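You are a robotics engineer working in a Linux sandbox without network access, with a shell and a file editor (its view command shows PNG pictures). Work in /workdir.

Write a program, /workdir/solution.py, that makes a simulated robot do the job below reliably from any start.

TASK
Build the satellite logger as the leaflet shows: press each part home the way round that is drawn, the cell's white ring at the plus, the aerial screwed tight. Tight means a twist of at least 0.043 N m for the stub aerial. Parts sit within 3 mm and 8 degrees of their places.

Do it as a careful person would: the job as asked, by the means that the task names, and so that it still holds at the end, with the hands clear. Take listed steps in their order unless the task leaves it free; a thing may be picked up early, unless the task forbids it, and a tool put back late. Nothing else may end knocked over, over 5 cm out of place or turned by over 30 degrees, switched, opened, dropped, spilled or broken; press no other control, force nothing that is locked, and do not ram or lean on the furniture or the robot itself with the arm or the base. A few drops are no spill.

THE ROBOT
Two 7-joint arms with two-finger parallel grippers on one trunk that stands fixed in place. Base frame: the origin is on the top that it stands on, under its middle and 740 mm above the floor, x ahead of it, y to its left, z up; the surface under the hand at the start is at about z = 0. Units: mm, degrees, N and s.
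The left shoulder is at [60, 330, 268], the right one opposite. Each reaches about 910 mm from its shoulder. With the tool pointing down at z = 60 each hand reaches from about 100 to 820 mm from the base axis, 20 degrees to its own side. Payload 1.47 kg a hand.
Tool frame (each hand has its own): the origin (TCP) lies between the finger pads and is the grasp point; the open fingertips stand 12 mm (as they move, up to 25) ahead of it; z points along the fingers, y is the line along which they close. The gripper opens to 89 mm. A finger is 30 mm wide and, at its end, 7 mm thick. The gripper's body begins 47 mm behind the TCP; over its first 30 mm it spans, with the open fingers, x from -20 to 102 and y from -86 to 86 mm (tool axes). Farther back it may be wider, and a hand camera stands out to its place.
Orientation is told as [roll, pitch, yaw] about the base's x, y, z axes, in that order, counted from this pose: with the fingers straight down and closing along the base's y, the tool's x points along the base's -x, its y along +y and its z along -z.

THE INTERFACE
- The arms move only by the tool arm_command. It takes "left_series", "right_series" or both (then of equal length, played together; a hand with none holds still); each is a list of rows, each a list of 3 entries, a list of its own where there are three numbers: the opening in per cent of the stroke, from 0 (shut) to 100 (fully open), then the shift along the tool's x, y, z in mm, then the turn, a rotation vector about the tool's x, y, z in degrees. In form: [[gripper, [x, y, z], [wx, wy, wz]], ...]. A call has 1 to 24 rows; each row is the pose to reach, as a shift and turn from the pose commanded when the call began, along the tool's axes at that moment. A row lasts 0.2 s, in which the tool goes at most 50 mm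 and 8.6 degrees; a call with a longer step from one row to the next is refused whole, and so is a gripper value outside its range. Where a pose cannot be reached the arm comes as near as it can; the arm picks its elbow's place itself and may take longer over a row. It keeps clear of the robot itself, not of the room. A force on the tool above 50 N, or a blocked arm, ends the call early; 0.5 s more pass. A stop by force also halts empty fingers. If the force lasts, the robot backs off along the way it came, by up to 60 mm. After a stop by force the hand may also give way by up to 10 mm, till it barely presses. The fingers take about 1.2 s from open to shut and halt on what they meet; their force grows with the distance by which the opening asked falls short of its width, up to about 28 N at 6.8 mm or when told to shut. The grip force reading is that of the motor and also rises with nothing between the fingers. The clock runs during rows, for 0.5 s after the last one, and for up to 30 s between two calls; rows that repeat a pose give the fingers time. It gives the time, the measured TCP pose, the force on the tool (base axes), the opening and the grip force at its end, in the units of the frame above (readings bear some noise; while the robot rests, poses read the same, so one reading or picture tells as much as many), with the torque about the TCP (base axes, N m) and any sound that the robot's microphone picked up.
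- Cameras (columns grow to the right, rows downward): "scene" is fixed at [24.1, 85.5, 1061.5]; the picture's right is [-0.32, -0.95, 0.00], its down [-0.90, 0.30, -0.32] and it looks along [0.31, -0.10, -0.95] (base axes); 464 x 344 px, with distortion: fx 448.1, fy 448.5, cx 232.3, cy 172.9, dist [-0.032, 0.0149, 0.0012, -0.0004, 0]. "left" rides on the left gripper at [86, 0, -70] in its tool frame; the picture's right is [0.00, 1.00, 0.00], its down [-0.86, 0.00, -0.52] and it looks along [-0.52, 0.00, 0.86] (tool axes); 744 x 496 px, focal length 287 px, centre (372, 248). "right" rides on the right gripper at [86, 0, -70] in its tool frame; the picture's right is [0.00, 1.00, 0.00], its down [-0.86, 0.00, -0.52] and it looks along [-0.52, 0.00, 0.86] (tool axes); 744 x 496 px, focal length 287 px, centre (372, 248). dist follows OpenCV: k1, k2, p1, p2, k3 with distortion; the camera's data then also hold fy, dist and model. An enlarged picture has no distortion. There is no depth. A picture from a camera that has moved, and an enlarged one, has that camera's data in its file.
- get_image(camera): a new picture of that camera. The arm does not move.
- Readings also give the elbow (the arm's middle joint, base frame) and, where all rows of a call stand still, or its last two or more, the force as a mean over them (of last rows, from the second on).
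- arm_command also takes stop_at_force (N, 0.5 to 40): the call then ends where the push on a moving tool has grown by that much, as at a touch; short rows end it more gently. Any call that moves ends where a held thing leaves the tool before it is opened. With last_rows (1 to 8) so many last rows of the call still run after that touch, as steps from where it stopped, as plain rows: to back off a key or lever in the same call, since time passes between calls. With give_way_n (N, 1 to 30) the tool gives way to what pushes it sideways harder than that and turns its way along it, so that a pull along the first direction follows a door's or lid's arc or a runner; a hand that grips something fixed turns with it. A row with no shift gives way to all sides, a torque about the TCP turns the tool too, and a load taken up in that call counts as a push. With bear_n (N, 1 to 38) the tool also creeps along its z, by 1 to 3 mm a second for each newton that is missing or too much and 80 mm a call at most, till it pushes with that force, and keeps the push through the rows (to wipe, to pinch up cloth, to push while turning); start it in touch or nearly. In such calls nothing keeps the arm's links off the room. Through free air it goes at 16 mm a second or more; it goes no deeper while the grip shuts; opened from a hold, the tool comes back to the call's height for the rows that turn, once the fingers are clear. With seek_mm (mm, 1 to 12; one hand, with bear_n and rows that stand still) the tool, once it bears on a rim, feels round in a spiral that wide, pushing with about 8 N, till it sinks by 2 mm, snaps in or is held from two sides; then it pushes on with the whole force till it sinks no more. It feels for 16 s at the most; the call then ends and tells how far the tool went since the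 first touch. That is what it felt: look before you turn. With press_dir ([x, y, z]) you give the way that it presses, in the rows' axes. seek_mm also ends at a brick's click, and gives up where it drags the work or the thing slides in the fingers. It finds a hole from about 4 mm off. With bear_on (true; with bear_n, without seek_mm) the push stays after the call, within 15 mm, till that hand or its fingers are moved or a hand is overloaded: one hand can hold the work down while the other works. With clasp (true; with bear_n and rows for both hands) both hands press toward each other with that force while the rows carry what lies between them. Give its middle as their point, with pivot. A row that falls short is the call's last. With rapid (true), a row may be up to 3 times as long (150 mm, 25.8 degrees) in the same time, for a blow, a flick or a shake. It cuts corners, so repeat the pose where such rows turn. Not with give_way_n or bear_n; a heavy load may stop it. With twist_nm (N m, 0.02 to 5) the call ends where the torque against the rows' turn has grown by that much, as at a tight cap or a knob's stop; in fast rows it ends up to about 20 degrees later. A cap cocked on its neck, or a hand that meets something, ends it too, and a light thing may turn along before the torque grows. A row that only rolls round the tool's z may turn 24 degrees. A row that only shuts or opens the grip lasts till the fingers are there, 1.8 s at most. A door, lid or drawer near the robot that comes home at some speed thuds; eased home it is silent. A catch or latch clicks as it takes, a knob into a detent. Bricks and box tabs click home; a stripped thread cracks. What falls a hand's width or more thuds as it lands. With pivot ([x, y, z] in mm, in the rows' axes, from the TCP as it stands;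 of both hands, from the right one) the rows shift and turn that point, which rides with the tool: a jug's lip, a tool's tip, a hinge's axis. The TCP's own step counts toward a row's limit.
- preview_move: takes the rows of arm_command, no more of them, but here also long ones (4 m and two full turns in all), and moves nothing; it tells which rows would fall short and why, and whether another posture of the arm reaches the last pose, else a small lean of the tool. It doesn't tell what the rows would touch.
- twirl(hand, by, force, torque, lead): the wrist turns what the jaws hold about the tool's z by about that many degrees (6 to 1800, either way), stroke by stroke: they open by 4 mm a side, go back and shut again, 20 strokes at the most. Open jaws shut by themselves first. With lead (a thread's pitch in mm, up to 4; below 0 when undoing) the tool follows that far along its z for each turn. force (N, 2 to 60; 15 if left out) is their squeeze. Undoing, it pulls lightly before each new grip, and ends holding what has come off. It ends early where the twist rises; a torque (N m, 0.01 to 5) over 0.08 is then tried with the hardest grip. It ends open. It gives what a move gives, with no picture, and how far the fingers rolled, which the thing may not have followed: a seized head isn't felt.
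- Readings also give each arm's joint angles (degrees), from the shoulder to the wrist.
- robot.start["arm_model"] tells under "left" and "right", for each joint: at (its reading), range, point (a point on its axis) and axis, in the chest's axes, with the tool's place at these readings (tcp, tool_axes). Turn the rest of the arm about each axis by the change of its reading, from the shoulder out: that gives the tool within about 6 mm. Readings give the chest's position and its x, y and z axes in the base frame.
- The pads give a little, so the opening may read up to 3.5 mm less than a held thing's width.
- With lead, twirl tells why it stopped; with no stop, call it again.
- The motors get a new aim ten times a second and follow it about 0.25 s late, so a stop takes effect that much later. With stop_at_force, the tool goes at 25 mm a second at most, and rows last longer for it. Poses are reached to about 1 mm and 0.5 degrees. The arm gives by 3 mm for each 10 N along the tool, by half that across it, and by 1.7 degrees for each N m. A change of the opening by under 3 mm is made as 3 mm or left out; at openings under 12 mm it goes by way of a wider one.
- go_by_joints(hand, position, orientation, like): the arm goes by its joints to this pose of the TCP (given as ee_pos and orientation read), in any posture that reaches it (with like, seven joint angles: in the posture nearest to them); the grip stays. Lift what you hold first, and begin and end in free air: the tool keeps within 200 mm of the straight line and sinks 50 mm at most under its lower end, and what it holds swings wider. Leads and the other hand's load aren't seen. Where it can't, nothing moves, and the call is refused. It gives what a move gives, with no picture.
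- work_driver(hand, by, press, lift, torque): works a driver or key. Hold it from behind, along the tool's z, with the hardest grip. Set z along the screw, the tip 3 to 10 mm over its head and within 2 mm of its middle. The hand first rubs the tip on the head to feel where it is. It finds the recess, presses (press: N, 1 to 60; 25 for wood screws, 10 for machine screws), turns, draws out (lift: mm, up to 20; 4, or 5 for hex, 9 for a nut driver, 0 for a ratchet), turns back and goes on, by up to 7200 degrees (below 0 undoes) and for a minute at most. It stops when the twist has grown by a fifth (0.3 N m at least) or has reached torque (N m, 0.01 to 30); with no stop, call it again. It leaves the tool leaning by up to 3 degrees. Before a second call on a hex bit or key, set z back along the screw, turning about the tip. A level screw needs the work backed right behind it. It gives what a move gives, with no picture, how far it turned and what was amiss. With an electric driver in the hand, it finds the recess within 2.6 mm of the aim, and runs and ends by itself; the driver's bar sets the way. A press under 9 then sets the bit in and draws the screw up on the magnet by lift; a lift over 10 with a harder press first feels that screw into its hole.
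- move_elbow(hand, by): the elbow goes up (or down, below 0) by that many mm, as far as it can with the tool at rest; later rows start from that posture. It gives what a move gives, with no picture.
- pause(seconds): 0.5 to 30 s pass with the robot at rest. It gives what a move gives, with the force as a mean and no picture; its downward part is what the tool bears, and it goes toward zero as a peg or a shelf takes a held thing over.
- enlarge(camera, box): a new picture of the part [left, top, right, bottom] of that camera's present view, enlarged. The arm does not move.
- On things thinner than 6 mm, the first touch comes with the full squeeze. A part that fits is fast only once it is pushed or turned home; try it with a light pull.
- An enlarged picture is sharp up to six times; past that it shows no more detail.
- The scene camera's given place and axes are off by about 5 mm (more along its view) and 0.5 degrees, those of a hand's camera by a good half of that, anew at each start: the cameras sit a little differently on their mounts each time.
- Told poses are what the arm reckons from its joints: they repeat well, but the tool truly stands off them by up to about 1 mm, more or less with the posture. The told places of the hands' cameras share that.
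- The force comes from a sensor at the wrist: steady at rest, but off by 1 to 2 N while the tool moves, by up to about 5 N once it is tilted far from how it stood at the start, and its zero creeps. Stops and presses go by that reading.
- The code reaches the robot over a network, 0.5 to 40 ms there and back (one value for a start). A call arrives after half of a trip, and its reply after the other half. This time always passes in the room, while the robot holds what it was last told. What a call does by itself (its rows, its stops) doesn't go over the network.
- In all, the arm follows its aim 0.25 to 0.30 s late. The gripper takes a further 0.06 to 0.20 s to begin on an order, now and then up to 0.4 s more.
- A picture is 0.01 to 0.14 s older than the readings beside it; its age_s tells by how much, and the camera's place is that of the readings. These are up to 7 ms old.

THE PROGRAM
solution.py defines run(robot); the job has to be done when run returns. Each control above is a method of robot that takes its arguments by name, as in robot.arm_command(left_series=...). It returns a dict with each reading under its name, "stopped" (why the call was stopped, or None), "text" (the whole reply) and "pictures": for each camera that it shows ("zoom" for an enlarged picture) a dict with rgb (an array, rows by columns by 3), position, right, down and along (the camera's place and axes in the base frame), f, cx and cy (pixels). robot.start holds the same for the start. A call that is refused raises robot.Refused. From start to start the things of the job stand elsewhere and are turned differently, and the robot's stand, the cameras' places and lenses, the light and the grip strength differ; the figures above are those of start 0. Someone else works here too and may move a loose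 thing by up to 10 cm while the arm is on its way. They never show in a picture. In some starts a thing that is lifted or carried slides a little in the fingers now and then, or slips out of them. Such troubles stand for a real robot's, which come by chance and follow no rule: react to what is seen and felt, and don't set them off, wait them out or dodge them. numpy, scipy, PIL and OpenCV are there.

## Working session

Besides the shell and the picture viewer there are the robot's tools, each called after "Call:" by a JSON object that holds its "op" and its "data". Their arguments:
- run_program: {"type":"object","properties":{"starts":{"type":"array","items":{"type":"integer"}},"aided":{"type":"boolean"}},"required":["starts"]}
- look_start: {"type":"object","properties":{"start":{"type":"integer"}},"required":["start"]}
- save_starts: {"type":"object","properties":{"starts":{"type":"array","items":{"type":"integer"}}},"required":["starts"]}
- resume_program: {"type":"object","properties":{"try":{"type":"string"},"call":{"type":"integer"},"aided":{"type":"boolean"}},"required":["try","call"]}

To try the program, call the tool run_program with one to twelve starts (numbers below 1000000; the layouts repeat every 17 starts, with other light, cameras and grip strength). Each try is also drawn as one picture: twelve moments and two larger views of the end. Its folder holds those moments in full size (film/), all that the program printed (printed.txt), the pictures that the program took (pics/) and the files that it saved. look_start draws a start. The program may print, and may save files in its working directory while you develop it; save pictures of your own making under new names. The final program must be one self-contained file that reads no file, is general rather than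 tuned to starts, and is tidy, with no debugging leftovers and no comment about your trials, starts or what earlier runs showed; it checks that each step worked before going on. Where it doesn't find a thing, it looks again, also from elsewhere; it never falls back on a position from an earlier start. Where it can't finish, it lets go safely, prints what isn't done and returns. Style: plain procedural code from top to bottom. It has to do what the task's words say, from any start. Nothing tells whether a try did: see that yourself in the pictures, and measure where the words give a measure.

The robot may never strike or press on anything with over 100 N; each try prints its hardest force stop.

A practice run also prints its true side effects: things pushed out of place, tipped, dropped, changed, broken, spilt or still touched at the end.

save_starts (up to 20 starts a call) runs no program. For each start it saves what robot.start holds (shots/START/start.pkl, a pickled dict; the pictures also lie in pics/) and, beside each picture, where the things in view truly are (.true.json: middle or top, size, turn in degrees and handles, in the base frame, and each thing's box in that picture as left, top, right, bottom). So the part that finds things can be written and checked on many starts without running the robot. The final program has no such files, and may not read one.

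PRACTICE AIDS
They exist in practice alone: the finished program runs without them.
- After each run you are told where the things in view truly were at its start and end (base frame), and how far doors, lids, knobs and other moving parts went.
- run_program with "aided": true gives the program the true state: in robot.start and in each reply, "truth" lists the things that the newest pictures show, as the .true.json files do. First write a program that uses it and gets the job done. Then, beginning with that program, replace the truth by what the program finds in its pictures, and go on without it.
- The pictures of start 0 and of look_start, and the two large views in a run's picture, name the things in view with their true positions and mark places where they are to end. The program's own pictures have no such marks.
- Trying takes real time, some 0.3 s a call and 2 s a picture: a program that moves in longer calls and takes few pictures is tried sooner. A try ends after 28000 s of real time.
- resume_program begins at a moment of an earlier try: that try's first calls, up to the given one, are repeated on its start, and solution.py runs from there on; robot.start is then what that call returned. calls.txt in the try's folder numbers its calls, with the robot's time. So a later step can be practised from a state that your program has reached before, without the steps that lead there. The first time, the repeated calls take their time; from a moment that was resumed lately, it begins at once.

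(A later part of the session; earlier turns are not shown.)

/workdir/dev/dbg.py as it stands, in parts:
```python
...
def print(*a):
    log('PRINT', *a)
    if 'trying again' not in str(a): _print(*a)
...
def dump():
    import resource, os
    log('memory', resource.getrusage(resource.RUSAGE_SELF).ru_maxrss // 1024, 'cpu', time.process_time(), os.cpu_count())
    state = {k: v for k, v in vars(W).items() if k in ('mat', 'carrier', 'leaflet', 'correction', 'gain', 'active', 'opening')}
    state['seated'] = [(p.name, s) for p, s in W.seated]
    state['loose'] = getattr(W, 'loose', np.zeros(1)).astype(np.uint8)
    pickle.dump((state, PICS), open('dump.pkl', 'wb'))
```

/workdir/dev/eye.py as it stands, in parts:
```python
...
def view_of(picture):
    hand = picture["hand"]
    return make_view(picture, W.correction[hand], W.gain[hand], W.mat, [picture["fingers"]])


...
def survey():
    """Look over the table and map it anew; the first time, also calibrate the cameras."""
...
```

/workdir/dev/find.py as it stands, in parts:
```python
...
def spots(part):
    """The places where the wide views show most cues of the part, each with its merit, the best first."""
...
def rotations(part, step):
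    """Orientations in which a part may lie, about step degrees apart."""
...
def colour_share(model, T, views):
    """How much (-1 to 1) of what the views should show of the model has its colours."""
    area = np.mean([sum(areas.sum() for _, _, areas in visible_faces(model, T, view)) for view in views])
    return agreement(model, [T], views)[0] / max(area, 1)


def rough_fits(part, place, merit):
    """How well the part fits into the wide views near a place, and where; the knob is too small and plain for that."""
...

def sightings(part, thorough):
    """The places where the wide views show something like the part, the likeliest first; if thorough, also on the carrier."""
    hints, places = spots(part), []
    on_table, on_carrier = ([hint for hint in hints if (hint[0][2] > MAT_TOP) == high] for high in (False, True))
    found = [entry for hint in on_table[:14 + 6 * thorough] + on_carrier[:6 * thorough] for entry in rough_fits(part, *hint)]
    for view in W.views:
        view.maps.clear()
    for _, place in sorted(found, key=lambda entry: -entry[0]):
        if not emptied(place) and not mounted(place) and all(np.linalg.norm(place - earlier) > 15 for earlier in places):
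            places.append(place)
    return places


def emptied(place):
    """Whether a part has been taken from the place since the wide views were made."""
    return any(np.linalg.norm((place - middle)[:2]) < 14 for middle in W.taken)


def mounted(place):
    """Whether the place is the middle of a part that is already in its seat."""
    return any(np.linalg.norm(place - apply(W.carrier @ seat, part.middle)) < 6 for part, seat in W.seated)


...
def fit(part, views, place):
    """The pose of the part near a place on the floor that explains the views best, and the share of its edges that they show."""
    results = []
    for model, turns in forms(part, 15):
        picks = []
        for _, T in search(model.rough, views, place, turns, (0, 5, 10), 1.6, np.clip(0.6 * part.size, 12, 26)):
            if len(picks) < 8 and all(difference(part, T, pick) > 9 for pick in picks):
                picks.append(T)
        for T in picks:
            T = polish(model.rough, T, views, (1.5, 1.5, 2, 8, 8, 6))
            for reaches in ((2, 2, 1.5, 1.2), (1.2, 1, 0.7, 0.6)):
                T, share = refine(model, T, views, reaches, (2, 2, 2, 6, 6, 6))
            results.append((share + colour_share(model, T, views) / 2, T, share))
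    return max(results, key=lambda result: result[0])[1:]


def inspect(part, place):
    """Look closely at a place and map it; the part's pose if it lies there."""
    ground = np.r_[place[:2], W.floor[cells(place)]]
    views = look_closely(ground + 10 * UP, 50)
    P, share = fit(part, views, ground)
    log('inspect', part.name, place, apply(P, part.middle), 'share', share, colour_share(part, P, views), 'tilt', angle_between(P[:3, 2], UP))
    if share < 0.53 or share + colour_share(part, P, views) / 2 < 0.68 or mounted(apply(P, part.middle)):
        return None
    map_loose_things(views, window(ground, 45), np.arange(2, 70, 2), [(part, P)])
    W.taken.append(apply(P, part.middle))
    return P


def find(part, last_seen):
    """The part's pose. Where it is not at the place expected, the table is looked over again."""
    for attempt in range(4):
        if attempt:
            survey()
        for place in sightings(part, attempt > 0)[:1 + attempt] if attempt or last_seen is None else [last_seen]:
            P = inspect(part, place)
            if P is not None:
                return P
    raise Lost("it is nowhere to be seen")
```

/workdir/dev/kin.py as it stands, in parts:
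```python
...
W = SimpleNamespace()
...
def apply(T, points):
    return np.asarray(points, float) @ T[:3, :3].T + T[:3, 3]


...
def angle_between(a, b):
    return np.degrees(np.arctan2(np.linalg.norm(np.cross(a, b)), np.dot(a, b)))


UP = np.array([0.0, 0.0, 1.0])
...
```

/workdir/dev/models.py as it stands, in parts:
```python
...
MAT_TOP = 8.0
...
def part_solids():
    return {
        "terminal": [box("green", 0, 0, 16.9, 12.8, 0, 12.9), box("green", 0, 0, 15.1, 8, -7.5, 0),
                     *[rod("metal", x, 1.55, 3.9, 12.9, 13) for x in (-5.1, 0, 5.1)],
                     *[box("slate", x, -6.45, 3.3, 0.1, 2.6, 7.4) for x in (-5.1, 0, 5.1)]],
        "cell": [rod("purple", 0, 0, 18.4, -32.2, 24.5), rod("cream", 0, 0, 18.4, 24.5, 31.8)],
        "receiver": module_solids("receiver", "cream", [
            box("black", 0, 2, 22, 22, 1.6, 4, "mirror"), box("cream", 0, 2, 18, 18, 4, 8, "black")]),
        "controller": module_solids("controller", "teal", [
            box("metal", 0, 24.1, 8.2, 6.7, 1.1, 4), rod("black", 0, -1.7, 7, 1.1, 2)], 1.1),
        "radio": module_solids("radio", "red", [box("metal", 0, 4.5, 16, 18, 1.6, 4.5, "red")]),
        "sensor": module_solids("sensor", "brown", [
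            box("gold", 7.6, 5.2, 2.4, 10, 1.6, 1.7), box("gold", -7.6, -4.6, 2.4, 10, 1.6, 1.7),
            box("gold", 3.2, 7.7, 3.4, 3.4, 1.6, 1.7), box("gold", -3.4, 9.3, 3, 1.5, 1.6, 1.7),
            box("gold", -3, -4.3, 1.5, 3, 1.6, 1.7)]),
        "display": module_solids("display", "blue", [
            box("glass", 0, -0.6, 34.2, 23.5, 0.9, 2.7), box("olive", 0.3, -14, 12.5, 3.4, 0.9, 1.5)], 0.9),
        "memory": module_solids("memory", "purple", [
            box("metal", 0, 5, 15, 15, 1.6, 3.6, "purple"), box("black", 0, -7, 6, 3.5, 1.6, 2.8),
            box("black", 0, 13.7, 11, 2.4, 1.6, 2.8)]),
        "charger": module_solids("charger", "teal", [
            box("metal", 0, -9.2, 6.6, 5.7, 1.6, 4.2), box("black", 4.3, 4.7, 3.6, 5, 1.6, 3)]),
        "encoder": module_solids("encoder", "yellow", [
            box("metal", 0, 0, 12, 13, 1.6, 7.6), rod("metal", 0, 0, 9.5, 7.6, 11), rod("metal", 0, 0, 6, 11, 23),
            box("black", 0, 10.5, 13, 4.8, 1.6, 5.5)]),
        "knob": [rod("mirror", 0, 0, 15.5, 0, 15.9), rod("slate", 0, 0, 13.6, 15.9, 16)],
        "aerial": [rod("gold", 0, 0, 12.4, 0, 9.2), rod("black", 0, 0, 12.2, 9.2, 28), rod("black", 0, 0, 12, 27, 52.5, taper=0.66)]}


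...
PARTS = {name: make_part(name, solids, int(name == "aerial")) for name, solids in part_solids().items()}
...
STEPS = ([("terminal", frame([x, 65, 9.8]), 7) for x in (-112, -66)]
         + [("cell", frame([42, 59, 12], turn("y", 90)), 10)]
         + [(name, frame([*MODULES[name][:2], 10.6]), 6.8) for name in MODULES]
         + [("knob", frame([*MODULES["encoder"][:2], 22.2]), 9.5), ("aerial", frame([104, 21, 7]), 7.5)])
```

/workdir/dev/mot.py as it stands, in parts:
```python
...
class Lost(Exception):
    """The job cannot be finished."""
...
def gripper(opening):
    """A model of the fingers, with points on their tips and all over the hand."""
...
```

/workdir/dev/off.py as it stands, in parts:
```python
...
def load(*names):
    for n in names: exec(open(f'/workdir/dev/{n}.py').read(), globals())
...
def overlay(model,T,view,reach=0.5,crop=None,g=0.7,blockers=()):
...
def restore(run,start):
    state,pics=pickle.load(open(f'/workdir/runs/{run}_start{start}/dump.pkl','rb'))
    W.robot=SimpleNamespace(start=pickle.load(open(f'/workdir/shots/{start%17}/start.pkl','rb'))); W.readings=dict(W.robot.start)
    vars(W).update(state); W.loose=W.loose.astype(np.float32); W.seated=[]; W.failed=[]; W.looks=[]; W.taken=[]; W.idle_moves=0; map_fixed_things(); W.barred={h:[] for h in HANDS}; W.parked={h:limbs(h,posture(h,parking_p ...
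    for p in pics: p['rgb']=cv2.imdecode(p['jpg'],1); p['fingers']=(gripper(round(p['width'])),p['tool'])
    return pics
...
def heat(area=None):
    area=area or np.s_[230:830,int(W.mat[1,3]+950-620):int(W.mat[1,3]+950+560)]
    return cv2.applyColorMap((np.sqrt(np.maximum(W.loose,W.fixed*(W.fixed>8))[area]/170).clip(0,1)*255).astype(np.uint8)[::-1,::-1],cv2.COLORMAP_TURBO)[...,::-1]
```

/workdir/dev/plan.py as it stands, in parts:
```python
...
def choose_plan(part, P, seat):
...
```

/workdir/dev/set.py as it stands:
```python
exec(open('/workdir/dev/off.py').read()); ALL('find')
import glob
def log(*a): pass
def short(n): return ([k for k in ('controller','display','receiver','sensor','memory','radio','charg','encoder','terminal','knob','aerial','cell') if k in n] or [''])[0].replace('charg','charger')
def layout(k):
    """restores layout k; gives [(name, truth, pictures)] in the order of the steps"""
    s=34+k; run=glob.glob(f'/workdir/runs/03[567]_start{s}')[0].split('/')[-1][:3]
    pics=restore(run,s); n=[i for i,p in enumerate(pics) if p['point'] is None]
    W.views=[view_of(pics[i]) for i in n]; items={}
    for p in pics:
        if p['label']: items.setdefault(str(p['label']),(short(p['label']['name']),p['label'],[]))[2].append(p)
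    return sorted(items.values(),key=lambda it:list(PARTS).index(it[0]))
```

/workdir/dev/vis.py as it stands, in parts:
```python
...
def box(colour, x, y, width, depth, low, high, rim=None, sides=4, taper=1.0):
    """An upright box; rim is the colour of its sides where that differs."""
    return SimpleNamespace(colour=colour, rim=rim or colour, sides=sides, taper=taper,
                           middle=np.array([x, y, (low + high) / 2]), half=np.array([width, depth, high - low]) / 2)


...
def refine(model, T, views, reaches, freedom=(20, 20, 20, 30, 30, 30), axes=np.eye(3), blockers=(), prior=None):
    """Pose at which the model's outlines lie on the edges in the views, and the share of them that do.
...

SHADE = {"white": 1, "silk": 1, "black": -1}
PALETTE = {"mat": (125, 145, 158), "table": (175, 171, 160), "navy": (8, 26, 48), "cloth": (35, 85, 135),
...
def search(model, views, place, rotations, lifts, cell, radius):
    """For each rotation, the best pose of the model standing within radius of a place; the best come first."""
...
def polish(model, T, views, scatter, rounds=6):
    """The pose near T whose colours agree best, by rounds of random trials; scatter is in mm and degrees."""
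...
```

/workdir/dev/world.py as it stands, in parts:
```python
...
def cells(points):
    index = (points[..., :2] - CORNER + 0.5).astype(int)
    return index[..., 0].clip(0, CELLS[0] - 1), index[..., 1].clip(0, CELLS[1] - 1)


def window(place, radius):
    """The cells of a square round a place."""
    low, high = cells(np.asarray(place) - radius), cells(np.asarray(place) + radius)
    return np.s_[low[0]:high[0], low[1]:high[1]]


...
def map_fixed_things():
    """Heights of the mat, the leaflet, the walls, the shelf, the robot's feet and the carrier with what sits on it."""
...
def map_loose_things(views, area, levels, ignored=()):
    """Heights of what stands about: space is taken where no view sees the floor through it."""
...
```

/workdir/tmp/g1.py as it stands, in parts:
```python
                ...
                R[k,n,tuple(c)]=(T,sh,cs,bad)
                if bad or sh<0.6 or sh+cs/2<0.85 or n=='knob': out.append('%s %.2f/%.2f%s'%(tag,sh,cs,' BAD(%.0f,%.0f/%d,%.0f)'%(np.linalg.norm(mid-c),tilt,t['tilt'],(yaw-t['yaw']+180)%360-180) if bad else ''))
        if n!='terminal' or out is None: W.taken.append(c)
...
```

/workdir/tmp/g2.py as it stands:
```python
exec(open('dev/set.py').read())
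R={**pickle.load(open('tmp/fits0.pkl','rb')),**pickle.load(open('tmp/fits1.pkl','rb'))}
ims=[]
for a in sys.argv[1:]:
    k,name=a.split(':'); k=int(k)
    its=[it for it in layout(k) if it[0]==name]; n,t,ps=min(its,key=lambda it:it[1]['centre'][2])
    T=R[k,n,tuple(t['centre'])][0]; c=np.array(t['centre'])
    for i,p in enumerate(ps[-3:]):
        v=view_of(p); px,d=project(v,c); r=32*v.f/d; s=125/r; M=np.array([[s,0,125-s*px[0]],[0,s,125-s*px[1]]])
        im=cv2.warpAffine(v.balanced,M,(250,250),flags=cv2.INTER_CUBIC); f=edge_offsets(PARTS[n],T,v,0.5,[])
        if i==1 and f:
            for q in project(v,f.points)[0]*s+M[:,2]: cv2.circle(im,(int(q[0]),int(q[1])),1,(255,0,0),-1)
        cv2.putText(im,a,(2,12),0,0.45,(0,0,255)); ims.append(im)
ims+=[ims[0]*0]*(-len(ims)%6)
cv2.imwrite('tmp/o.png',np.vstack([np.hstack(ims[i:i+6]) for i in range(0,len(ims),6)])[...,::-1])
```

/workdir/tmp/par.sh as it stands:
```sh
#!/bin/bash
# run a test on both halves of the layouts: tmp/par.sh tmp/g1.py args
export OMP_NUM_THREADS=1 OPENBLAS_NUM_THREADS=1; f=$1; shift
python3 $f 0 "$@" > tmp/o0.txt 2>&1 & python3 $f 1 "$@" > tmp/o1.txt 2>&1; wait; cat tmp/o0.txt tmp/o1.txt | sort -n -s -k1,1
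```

```bash
cd /workdir && cat > tmp/g6.py <<'E'
exec(open('dev/set.py').read())
ims=[]
for a in sys.argv[1:]:
    k,name=a.split(':'); k=int(k)
    n,t,ps=min([it for it in layout(k) if it[0]==name],key=lambda it:it[1]['centre'][2]); part=model=PARTS[n]
    views=[view_of(p) for p in ps[-3:]]; c=np.array(t['centre']); place=c+[2,-2,0]; place[2]=W.floor[cells(place)]
    T=search(model.rough, views, place, rotations(part,15), (0, 5, 10), 1.6, 14)[0][1]
    T = polish(model.rough, T, views, (1.5, 1.5, 2, 8, 8, 6))
    for reaches in ((2, 2, 1.5, 1.2), (1.2, 1, 0.7, 0.6)): T, share = refine(model, T, views, reaches, (2, 2, 2, 6, 6, 6))
    print(a,share)
    for v in views: ims.append(overlay(part,refine(model,T,[v],(0.6,0.6),(0.5,0.5,0.1,0.1,0.1,0.1))[0],v,0.6,0.75*part.size,1.0))
cv2.imwrite('tmp/o.png',np.vstack([np.hstack(ims[i:i+3]) for i in range(0,len(ims),3)])[...,::-1])
E
python3 tmp/g6.py 6:terminal 2:receiver 14:knob
```

```text
6:terminal 0.7414670013382502
2:receiver 0.5814605323593428
14:knob 0.5186581273800667
```

View /workdir/tmp/o.png

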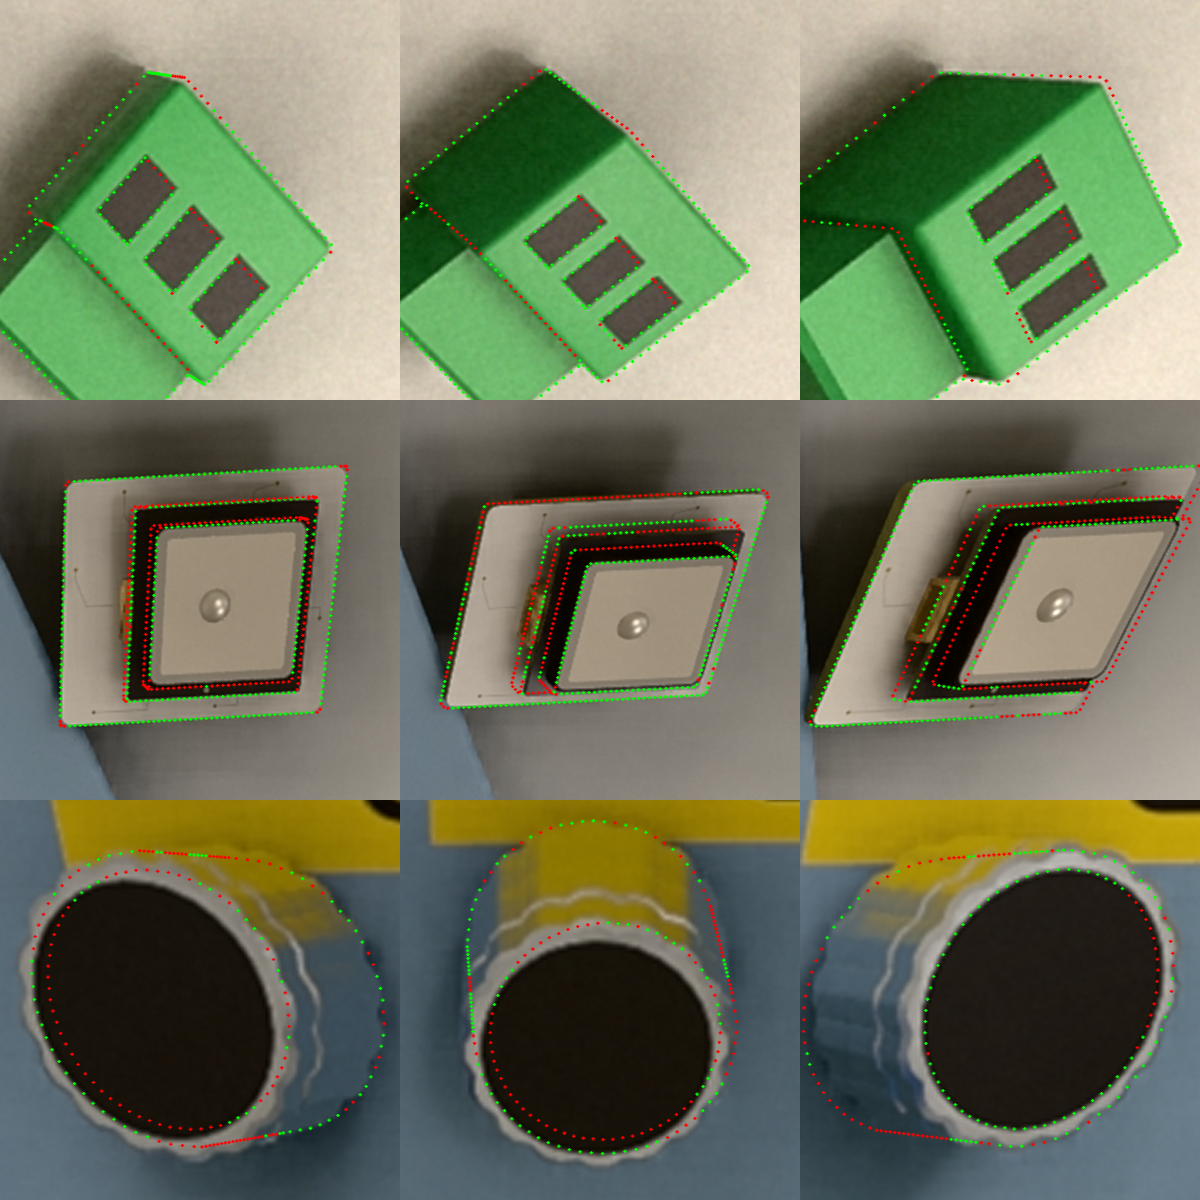

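```bash
cd /workdir && python3 - <<'E'
s=open('dev/vis.py').read()
s=s.replace(', "black": -1}',', "black": -1, "slate": -1}')
open('dev/vis.py','w').write(s)
s=open('dev/models.py').read()
s=s.replace('3.3, 0.1, 2.6, 7.4)','3.3, 0.1, 2.85, 7.7)')
s=s.replace('''"cream", [
            box("black", 0, 2, 22, 22, 1.6, 4, "mirror"), box("cream", 0, 2, 18, 18, 4, 8, "black")]),''','''"cream", [box("cream", 0, 2, 22, 22, 4, 8, "black", taper=0.82)]),''')
open('dev/models.py','w').write(s)
s=open('dev/find.py').read()
s=s.replace("results.append((share + colour_share(model, T, views) / 2, T, share))","results.append((share + colour_share(model, T, views), T, share))")
open('dev/find.py','w').write(s)
E
sed -i "s/ or n=='knob':/:/" tmp/g1.py; time tmp/par.sh tmp/g1.py f
```

```text
0 
1 charT 0.75/0.13
2 receT 0.71/0.25, charT 0.61/0.30
3 
4 charT 0.70/0.12
5 
6 receT 0.65/0.14
7 
8 charT 0.71/0.23
9 charT 0.79/0.12
10 receT 0.69/0.22, knobT 0.71/0.26
11 termT 0.22/-0.01 BAD(15,167/90,169)
12 
13 contT 0.59/0.51
14 receT 0.66/0.22
15 receT 0.74/0.21
16 
real	6m12.751s
user	9m39.887s
sys	0m2.434s
```

```bash
cd /workdir && python3 - <<'E'
s=open('dev/find.py').read()
old=s[s.index('def sightings('):s.index('def emptied(')]
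new='''def sightings(part, on_carrier):
    """The places, on the carrier or off it, where the wide views show something like the part, the likeliest first."""
    hints, places = [hint for hint in spots(part) if (hint[0][2] > MAT_TOP) == on_carrier], []
    found = [entry for hint in hints[:6 if on_carrier else 16] for entry in rough_fits(part, *hint)]
    for view in W.views:
        view.maps.clear()
    for _, place in sorted(found, key=lambda entry: -entry[0]):
        if not emptied(place) and not mounted(place) and all(np.linalg.norm(place - earlier) > 15 for earlier in places):
            places.append(place)
    return places


'''
s=s.replace(old,new)
old=s[s.index('def find(part'):]
new='''def places_to_look(part, last_seen):
    """Where the part was last, or else where it seems to be; after that the table is looked over again and again."""
    yield from sightings(part, False)[:4] if last_seen is None else [last_seen]
    for count in (2, 3, 5):
        survey()
        for on_carrier in (False, True):
            yield from sightings(part, on_carrier)[:count]


def find(part, last_seen):
    for place in places_to_look(part, last_seen):
        P = inspect(part, place)
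        if P is not None:
            return P
    raise Lost("it is nowhere to be seen")
'''
s=s.replace(old,new).replace("share < 0.53 or share + colour_share(part, P, views) / 2 < 0.68","share < 0.52 or share + colour_share(part, P, views) / 2 < 0.65")
open('dev/find.py','w').write(s)
E
cat > tmp/h0.py <<'E'
# planner scenes: per layout and step the part's pose and the height maps -> tmp/scenes{0,1}.pkl
exec(open('dev/set.py').read())
R={**pickle.load(open('tmp/fits0.pkl','rb')),**pickle.load(open('tmp/fits1.pkl','rb'))}; S={}
for k in range(int(sys.argv[1]),17,2):
    items=layout(k); S[k]=[]
    for n,t,ps in items:
        T,sh,cs,bad=R[k,n,tuple(t['centre'])]; part=PARTS[n]; c=np.array(t['centre']); V=[view_of(p) for p in ps[-3:]]
        if bad:
            T,sh=fit(part,V[:1],np.r_[c[:2],0]); print(k,n,sh,apply(T,part.middle),c,T[2,:3]); V=V[:1]*2
        area=window(c,45); map_loose_things(V,area,np.arange(2,70,2),[(part,T)])
        S[k].append((n,T,c,W.loose[area].copy()))
pickle.dump(S,open(f'tmp/scenes{sys.argv[1]}.pkl','wb'))
E
cat >> dev/set.py <<'E'
def scenes(k):
    """yields (part, pose, seat) step by step with the maps as they would be"""
    S=pickle.load(open(f'/workdir/tmp/scenes{k%2}.pkl','rb'))[k]; s=34+k
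    restore(glob.glob(f'/workdir/runs/03[567]_start{s}')[0].split('/')[-1][:3],s); W.active='left'
    for (n,T,c,patch),(name,seat,entry) in zip(S,STEPS):
        assert n==name
        W.loose[window(c,45)]=patch; W.idle_moves=0; W.failed=[]
        yield PARTS[n],T,W.carrier@seat
        W.seated.append((PARTS[n],seat)); map_fixed_things()
E
cat > tmp/h1.py <<'E'
exec(open('dev/set.py').read())
for k in range(int(sys.argv[1]),17,2):
    out=[]
    for part,P,seat in scenes(k):
        line=''; note=False; c=apply(P,part.middle); t0=angle_between(P[2,:3],seat[2,:3])
        for stage in range(6):
            try: plan=choose_plan(part,P,seat)
            except Trouble: line+=' NONE'; note=True; break
            pts=apply(plan.start@plan.grasp,gripper(round(plan.opening)).points); sunk=(W.loose[cells(pts)]-pts[:,2]).max()
            line+=' %s%s%.1f/%.0f%s'%(plan.hand[0],'D' if plan.direct else 'I' if plan.idle else 'S',plan.cost,angle_between((plan.start@plan.grasp)[:3,2],-UP),'!%.0f'%sunk if sunk>2 else '')
            note|=sunk>2 or stage>1 or (plan.direct and plan.cost>3.5)
            W.active=plan.hand
            if plan.direct: break
            W.idle_moves=(W.idle_moves+1)*plan.idle; P=plan.goal
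        if note: out.append('%s(%.0f,%.0f,t%.0f)%s'%(part.name[:4],c[0],c[1],t0,line))
    print(k,' | '.join(out),flush=True)
E
tmp/par.sh tmp/h0.py; time tmp/par.sh tmp/h1.py
```

```text
11 terminal 0.7484766557199352 [ 366.27 -473.36    8.44] [ 368. -474.    9.] [-1.    0.   -0.01]
0 memo(150,-7,t0) rD2.2/0!51 | char(363,-449,t1) rD3.7/1!73 | enco(208,-357,t112) rI13.6/23 rS8.6/20 rD2.0/45
1 term(207,-293,t89) lS7.9/59!10 lD0.9/0
2 term(377,-265,t90) rI11.3/1 rS6.9/65!42 rD0.7/0 | rece(177,351,t2) lI6.4/28!7 lD0.7/0 | char(167,-318,t5) rI5.3/30!4 rD0.3/0 | enco(177,-31,t112) rI12.7/8 rS8.6/20 rD1.9/45
3 term(218,-445,t89) rS7.9/24!43 rD0.8/0 | cell(348,-304,t1) rD7.3/0!35 | cont(341,212,t1) lD2.3/1!4
4 term(455,-234,t90) rI11.3/1 rS6.6/25 rD0.7/0 | term(261,-376,t90) rS8.9/25!14 rD0.7/0 | aeri(324,-383,t0) rI2.7/15 lD4.6/0
5 term(475,-92,t90) lI12.1/15 rS7.0/25 lD0.8/0 | term(246,-330,t89) rS11.6/25!25 rD0.7/0 | enco(221,-270,t112) rI13.2/23 rS8.6/20 rD2.0/45 | aeri(324,-383,t0) rI2.8/15 rD4.4/0
6 term(449,54,t89) lI11.2/1 lS6.5/25 lD0.7/0 | term(156,-220,t92) rI12.8/28 rS7.1/50 rD0.8/0
7 term(446,-246,t90) rS7.2/60!29 rD0.7/0 | term(148,-390,t89) NONE | char(287,-546,t0) rI4.3/0!42 lD1.4/0 | enco(333,-517,t112) rS12.1/27!16 rD2.3/45 | aeri(325,-482,t0) rI2.7/0 rD7.2/0
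8 term(400,119,t90) lI11.1/1 lS6.3/55 lD0.8/0 | term(261,-267,t89) lS8.7/60!115 lD0.8/0 | char(141,-257,t1) NONE | enco(252,-151,t112) lS10.9/62!19 lD2.0/45
9 term(472,-80,t90) rS10.5/55!41 rD0.8/0 | term(246,-440,t90) rI13.7/15!30 rS6.6/25 rD0.7/0 | cont(147,25,t0) lD3.4/0!50 | knob(284,-445,t1) rD2.8/1!44 | aeri(323,-383,t0) rI2.7/15 rD4.3/0
10 term(379,-301,t90) lS8.5/50!5 rD0.9/0 | cont(185,230,t0) NONE | enco(267,-436,t0) rI6.9/45 rD1.4/0!42
11 term(366,-473,t91) rI37.5/1!88 rS5.7/35 rD0.7/0 | char(205,-335,t1) rI4.9/30!25 rD0.3/0 | enco(240,-269,t112) rS12.0/21!20 rD1.9/45
12 term(412,-114,t90) lS11.5/25!40 lD0.7/0 | term(321,-299,t90) lS8.5/60!115 lD0.8/0 | cell(411,-171,t9) rD6.4/0!52 | char(384,-272,t1) rD1.9/1!43
13 term(363,-342,t91) rS8.7/51!3 rD0.7/0 | char(248,-371,t1) rI5.7/16!84 rD0.6/0
14 term(506,-216,t90) NONE | term(369,-526,t90) rS12.6/60!130 rD0.7/0 | enco(207,-332,t122) rI13.8/28 rS8.6/20 rD2.3/45 | aeri(324,-483,t1) rI2.7/0 rD7.2/0
15 term(348,-146,t90) rS9.0/55!10 lD0.9/0 | term(398,-337,t91) lS8.0/61!63 lD0.9/0 | enco(439,-199,t112) rS9.2/17 rS3.9/40 rD0.3/0
16 cell(366,-252,t0) rD2.0/0!9 | char(281,-335,t2) lD3.3/2!36 | knob(202,-283,t1) rI4.7/30!3 rD0.8/0
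real	2m44.514s
user	4m28.945s
sys	0m12.769s
```

```bash
cd /workdir && cat > tmp/h2.py <<'E'
exec(open('dev/set.py').read())
ims=[]
for k in map(int,sys.argv[1:]):
    items=layout(k)
    map_loose_things(W.views, window(W.mat[:3, 3], 620), np.r_[4:40:4, 40:170:10])
    y0=int(W.mat[1,3]+950-600); area=np.s_[250:800,y0:y0+1050]; im=np.ascontiguousarray(heat(area))
    for n,t,ps in items: cv2.putText(im,n[:2],(int(1049-(t['centre'][1]+950-y0))-6,int(549-t['centre'][0])+4),0,0.4,(255,255,255))
    cv2.putText(im,str(k),(5,20),0,0.7,(255,255,255)); ims.append(cv2.resize(im,None,fx=0.85,fy=0.85,interpolation=cv2.INTER_AREA))
cv2.imwrite('tmp/o.png',np.vstack([np.hstack(ims[i:i+2]) for i in range(0,len(ims),2)])[...,::-1])
E
python3 tmp/h2.py 0 5 12 14
```

```text
(no output)
```

View /workdir/tmp/o.png

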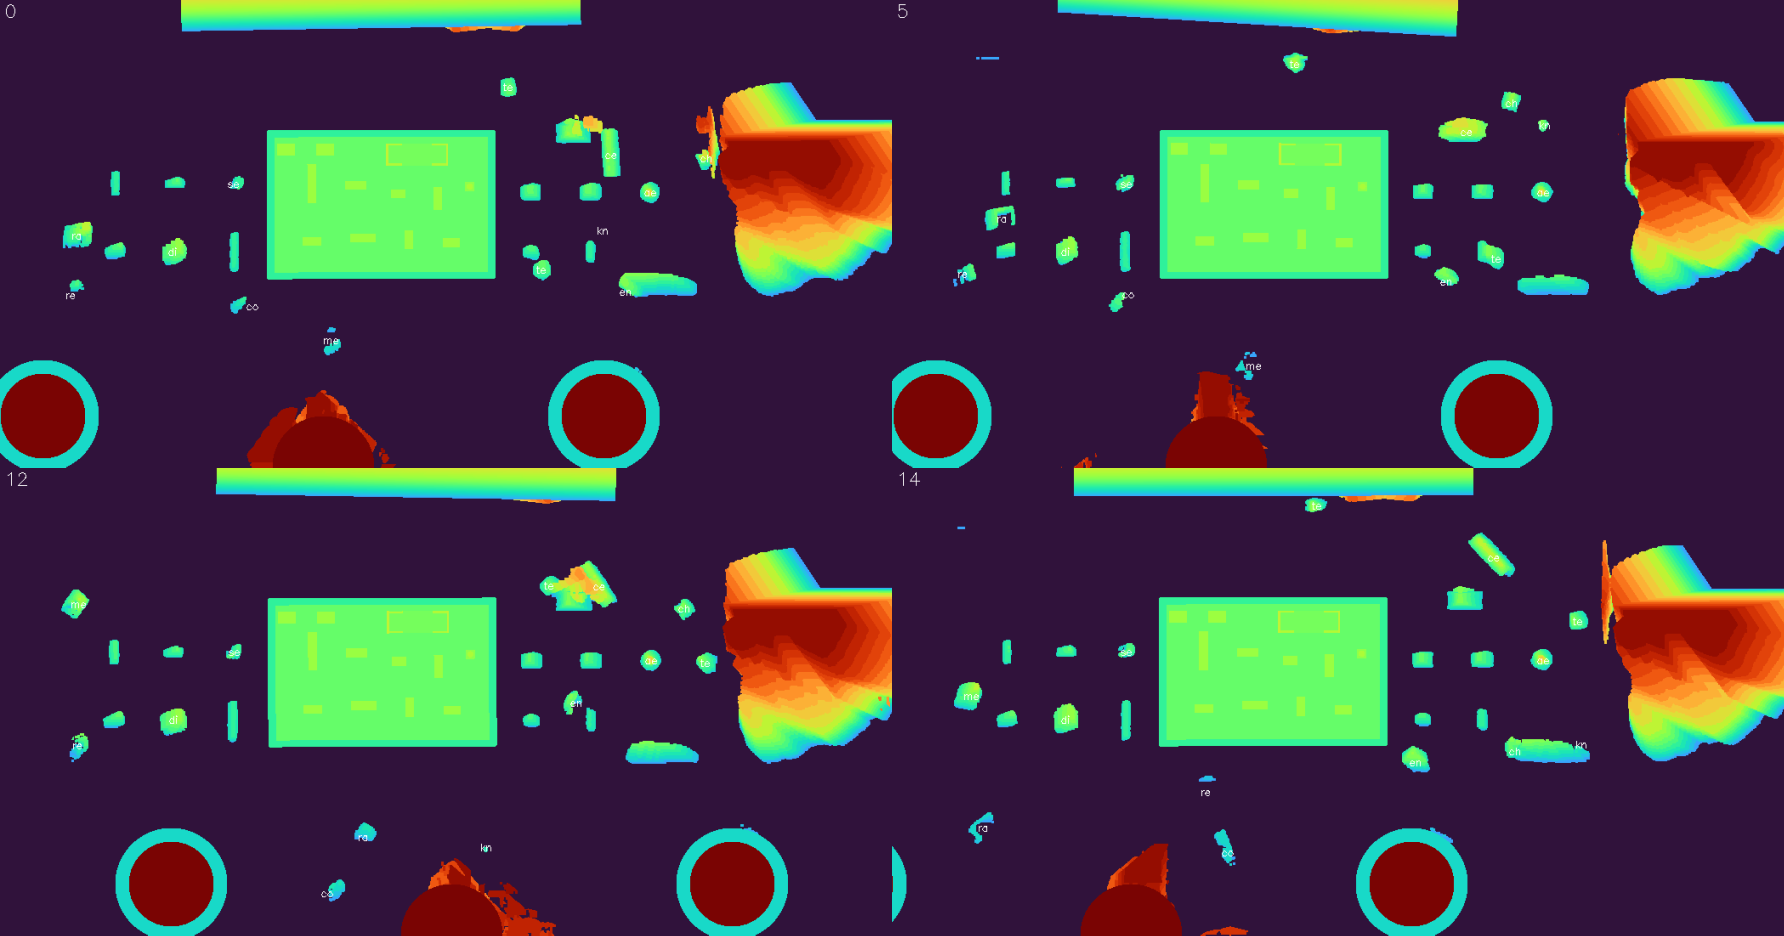

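```bash
cd /workdir && wc -l dev/*.py && cat tmp/mk.py
```

```text
    42 dev/base.py
    19 dev/carr.py
    18 dev/close.py
     7 dev/data.py
    39 dev/dbg.py
   194 dev/eye.py
   140 dev/find.py
    17 dev/grip.py
   253 dev/job.py
   120 dev/kin.py
    17 dev/leaf.py
   103 dev/models.py
   186 dev/mot.py
    61 dev/mot0.py
    67 dev/off.py
   173 dev/plan.py
    14 dev/res.py
    21 dev/set.py
    34 dev/sheet.py
    28 dev/t1.py
    26 dev/t10.py
    11 dev/t11.py
    37 dev/t12.py
    38 dev/t13.py
    23 dev/t14.py
    28 dev/t2.py
    11 dev/t3.py
    44 dev/t4.py
    24 dev/t5.py
    40 dev/t6.py
    49 dev/t7.py
   132 dev/t8.py
    16 dev/t9.py
   335 dev/vis.py
    96 dev/world.py
  2463 total
import sys, pickle, numpy as np
args=sys.argv[1:]; state=''
if args and args[0].startswith('runs/'):
    name,_,done=args.pop(0).partition(':')
    st=pickle.load(open(f'/workdir/{name}/dump.pkl','rb'))[0]; st.pop('loose'); st.pop('seated',0); st.pop('parked',0)
    np.set_printoptions(precision=6,threshold=100000)
    state='\narray=np.array\nSTATE='+repr(st)+f'\nDONE={done or 0}\n'
names=['kin','vis','models','world','mot','plan','eye']+args
open('/workdir/solution.py','w').write(''.join(open(f'/workdir/dev/{n}.py').read() for n in names)+state)
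```

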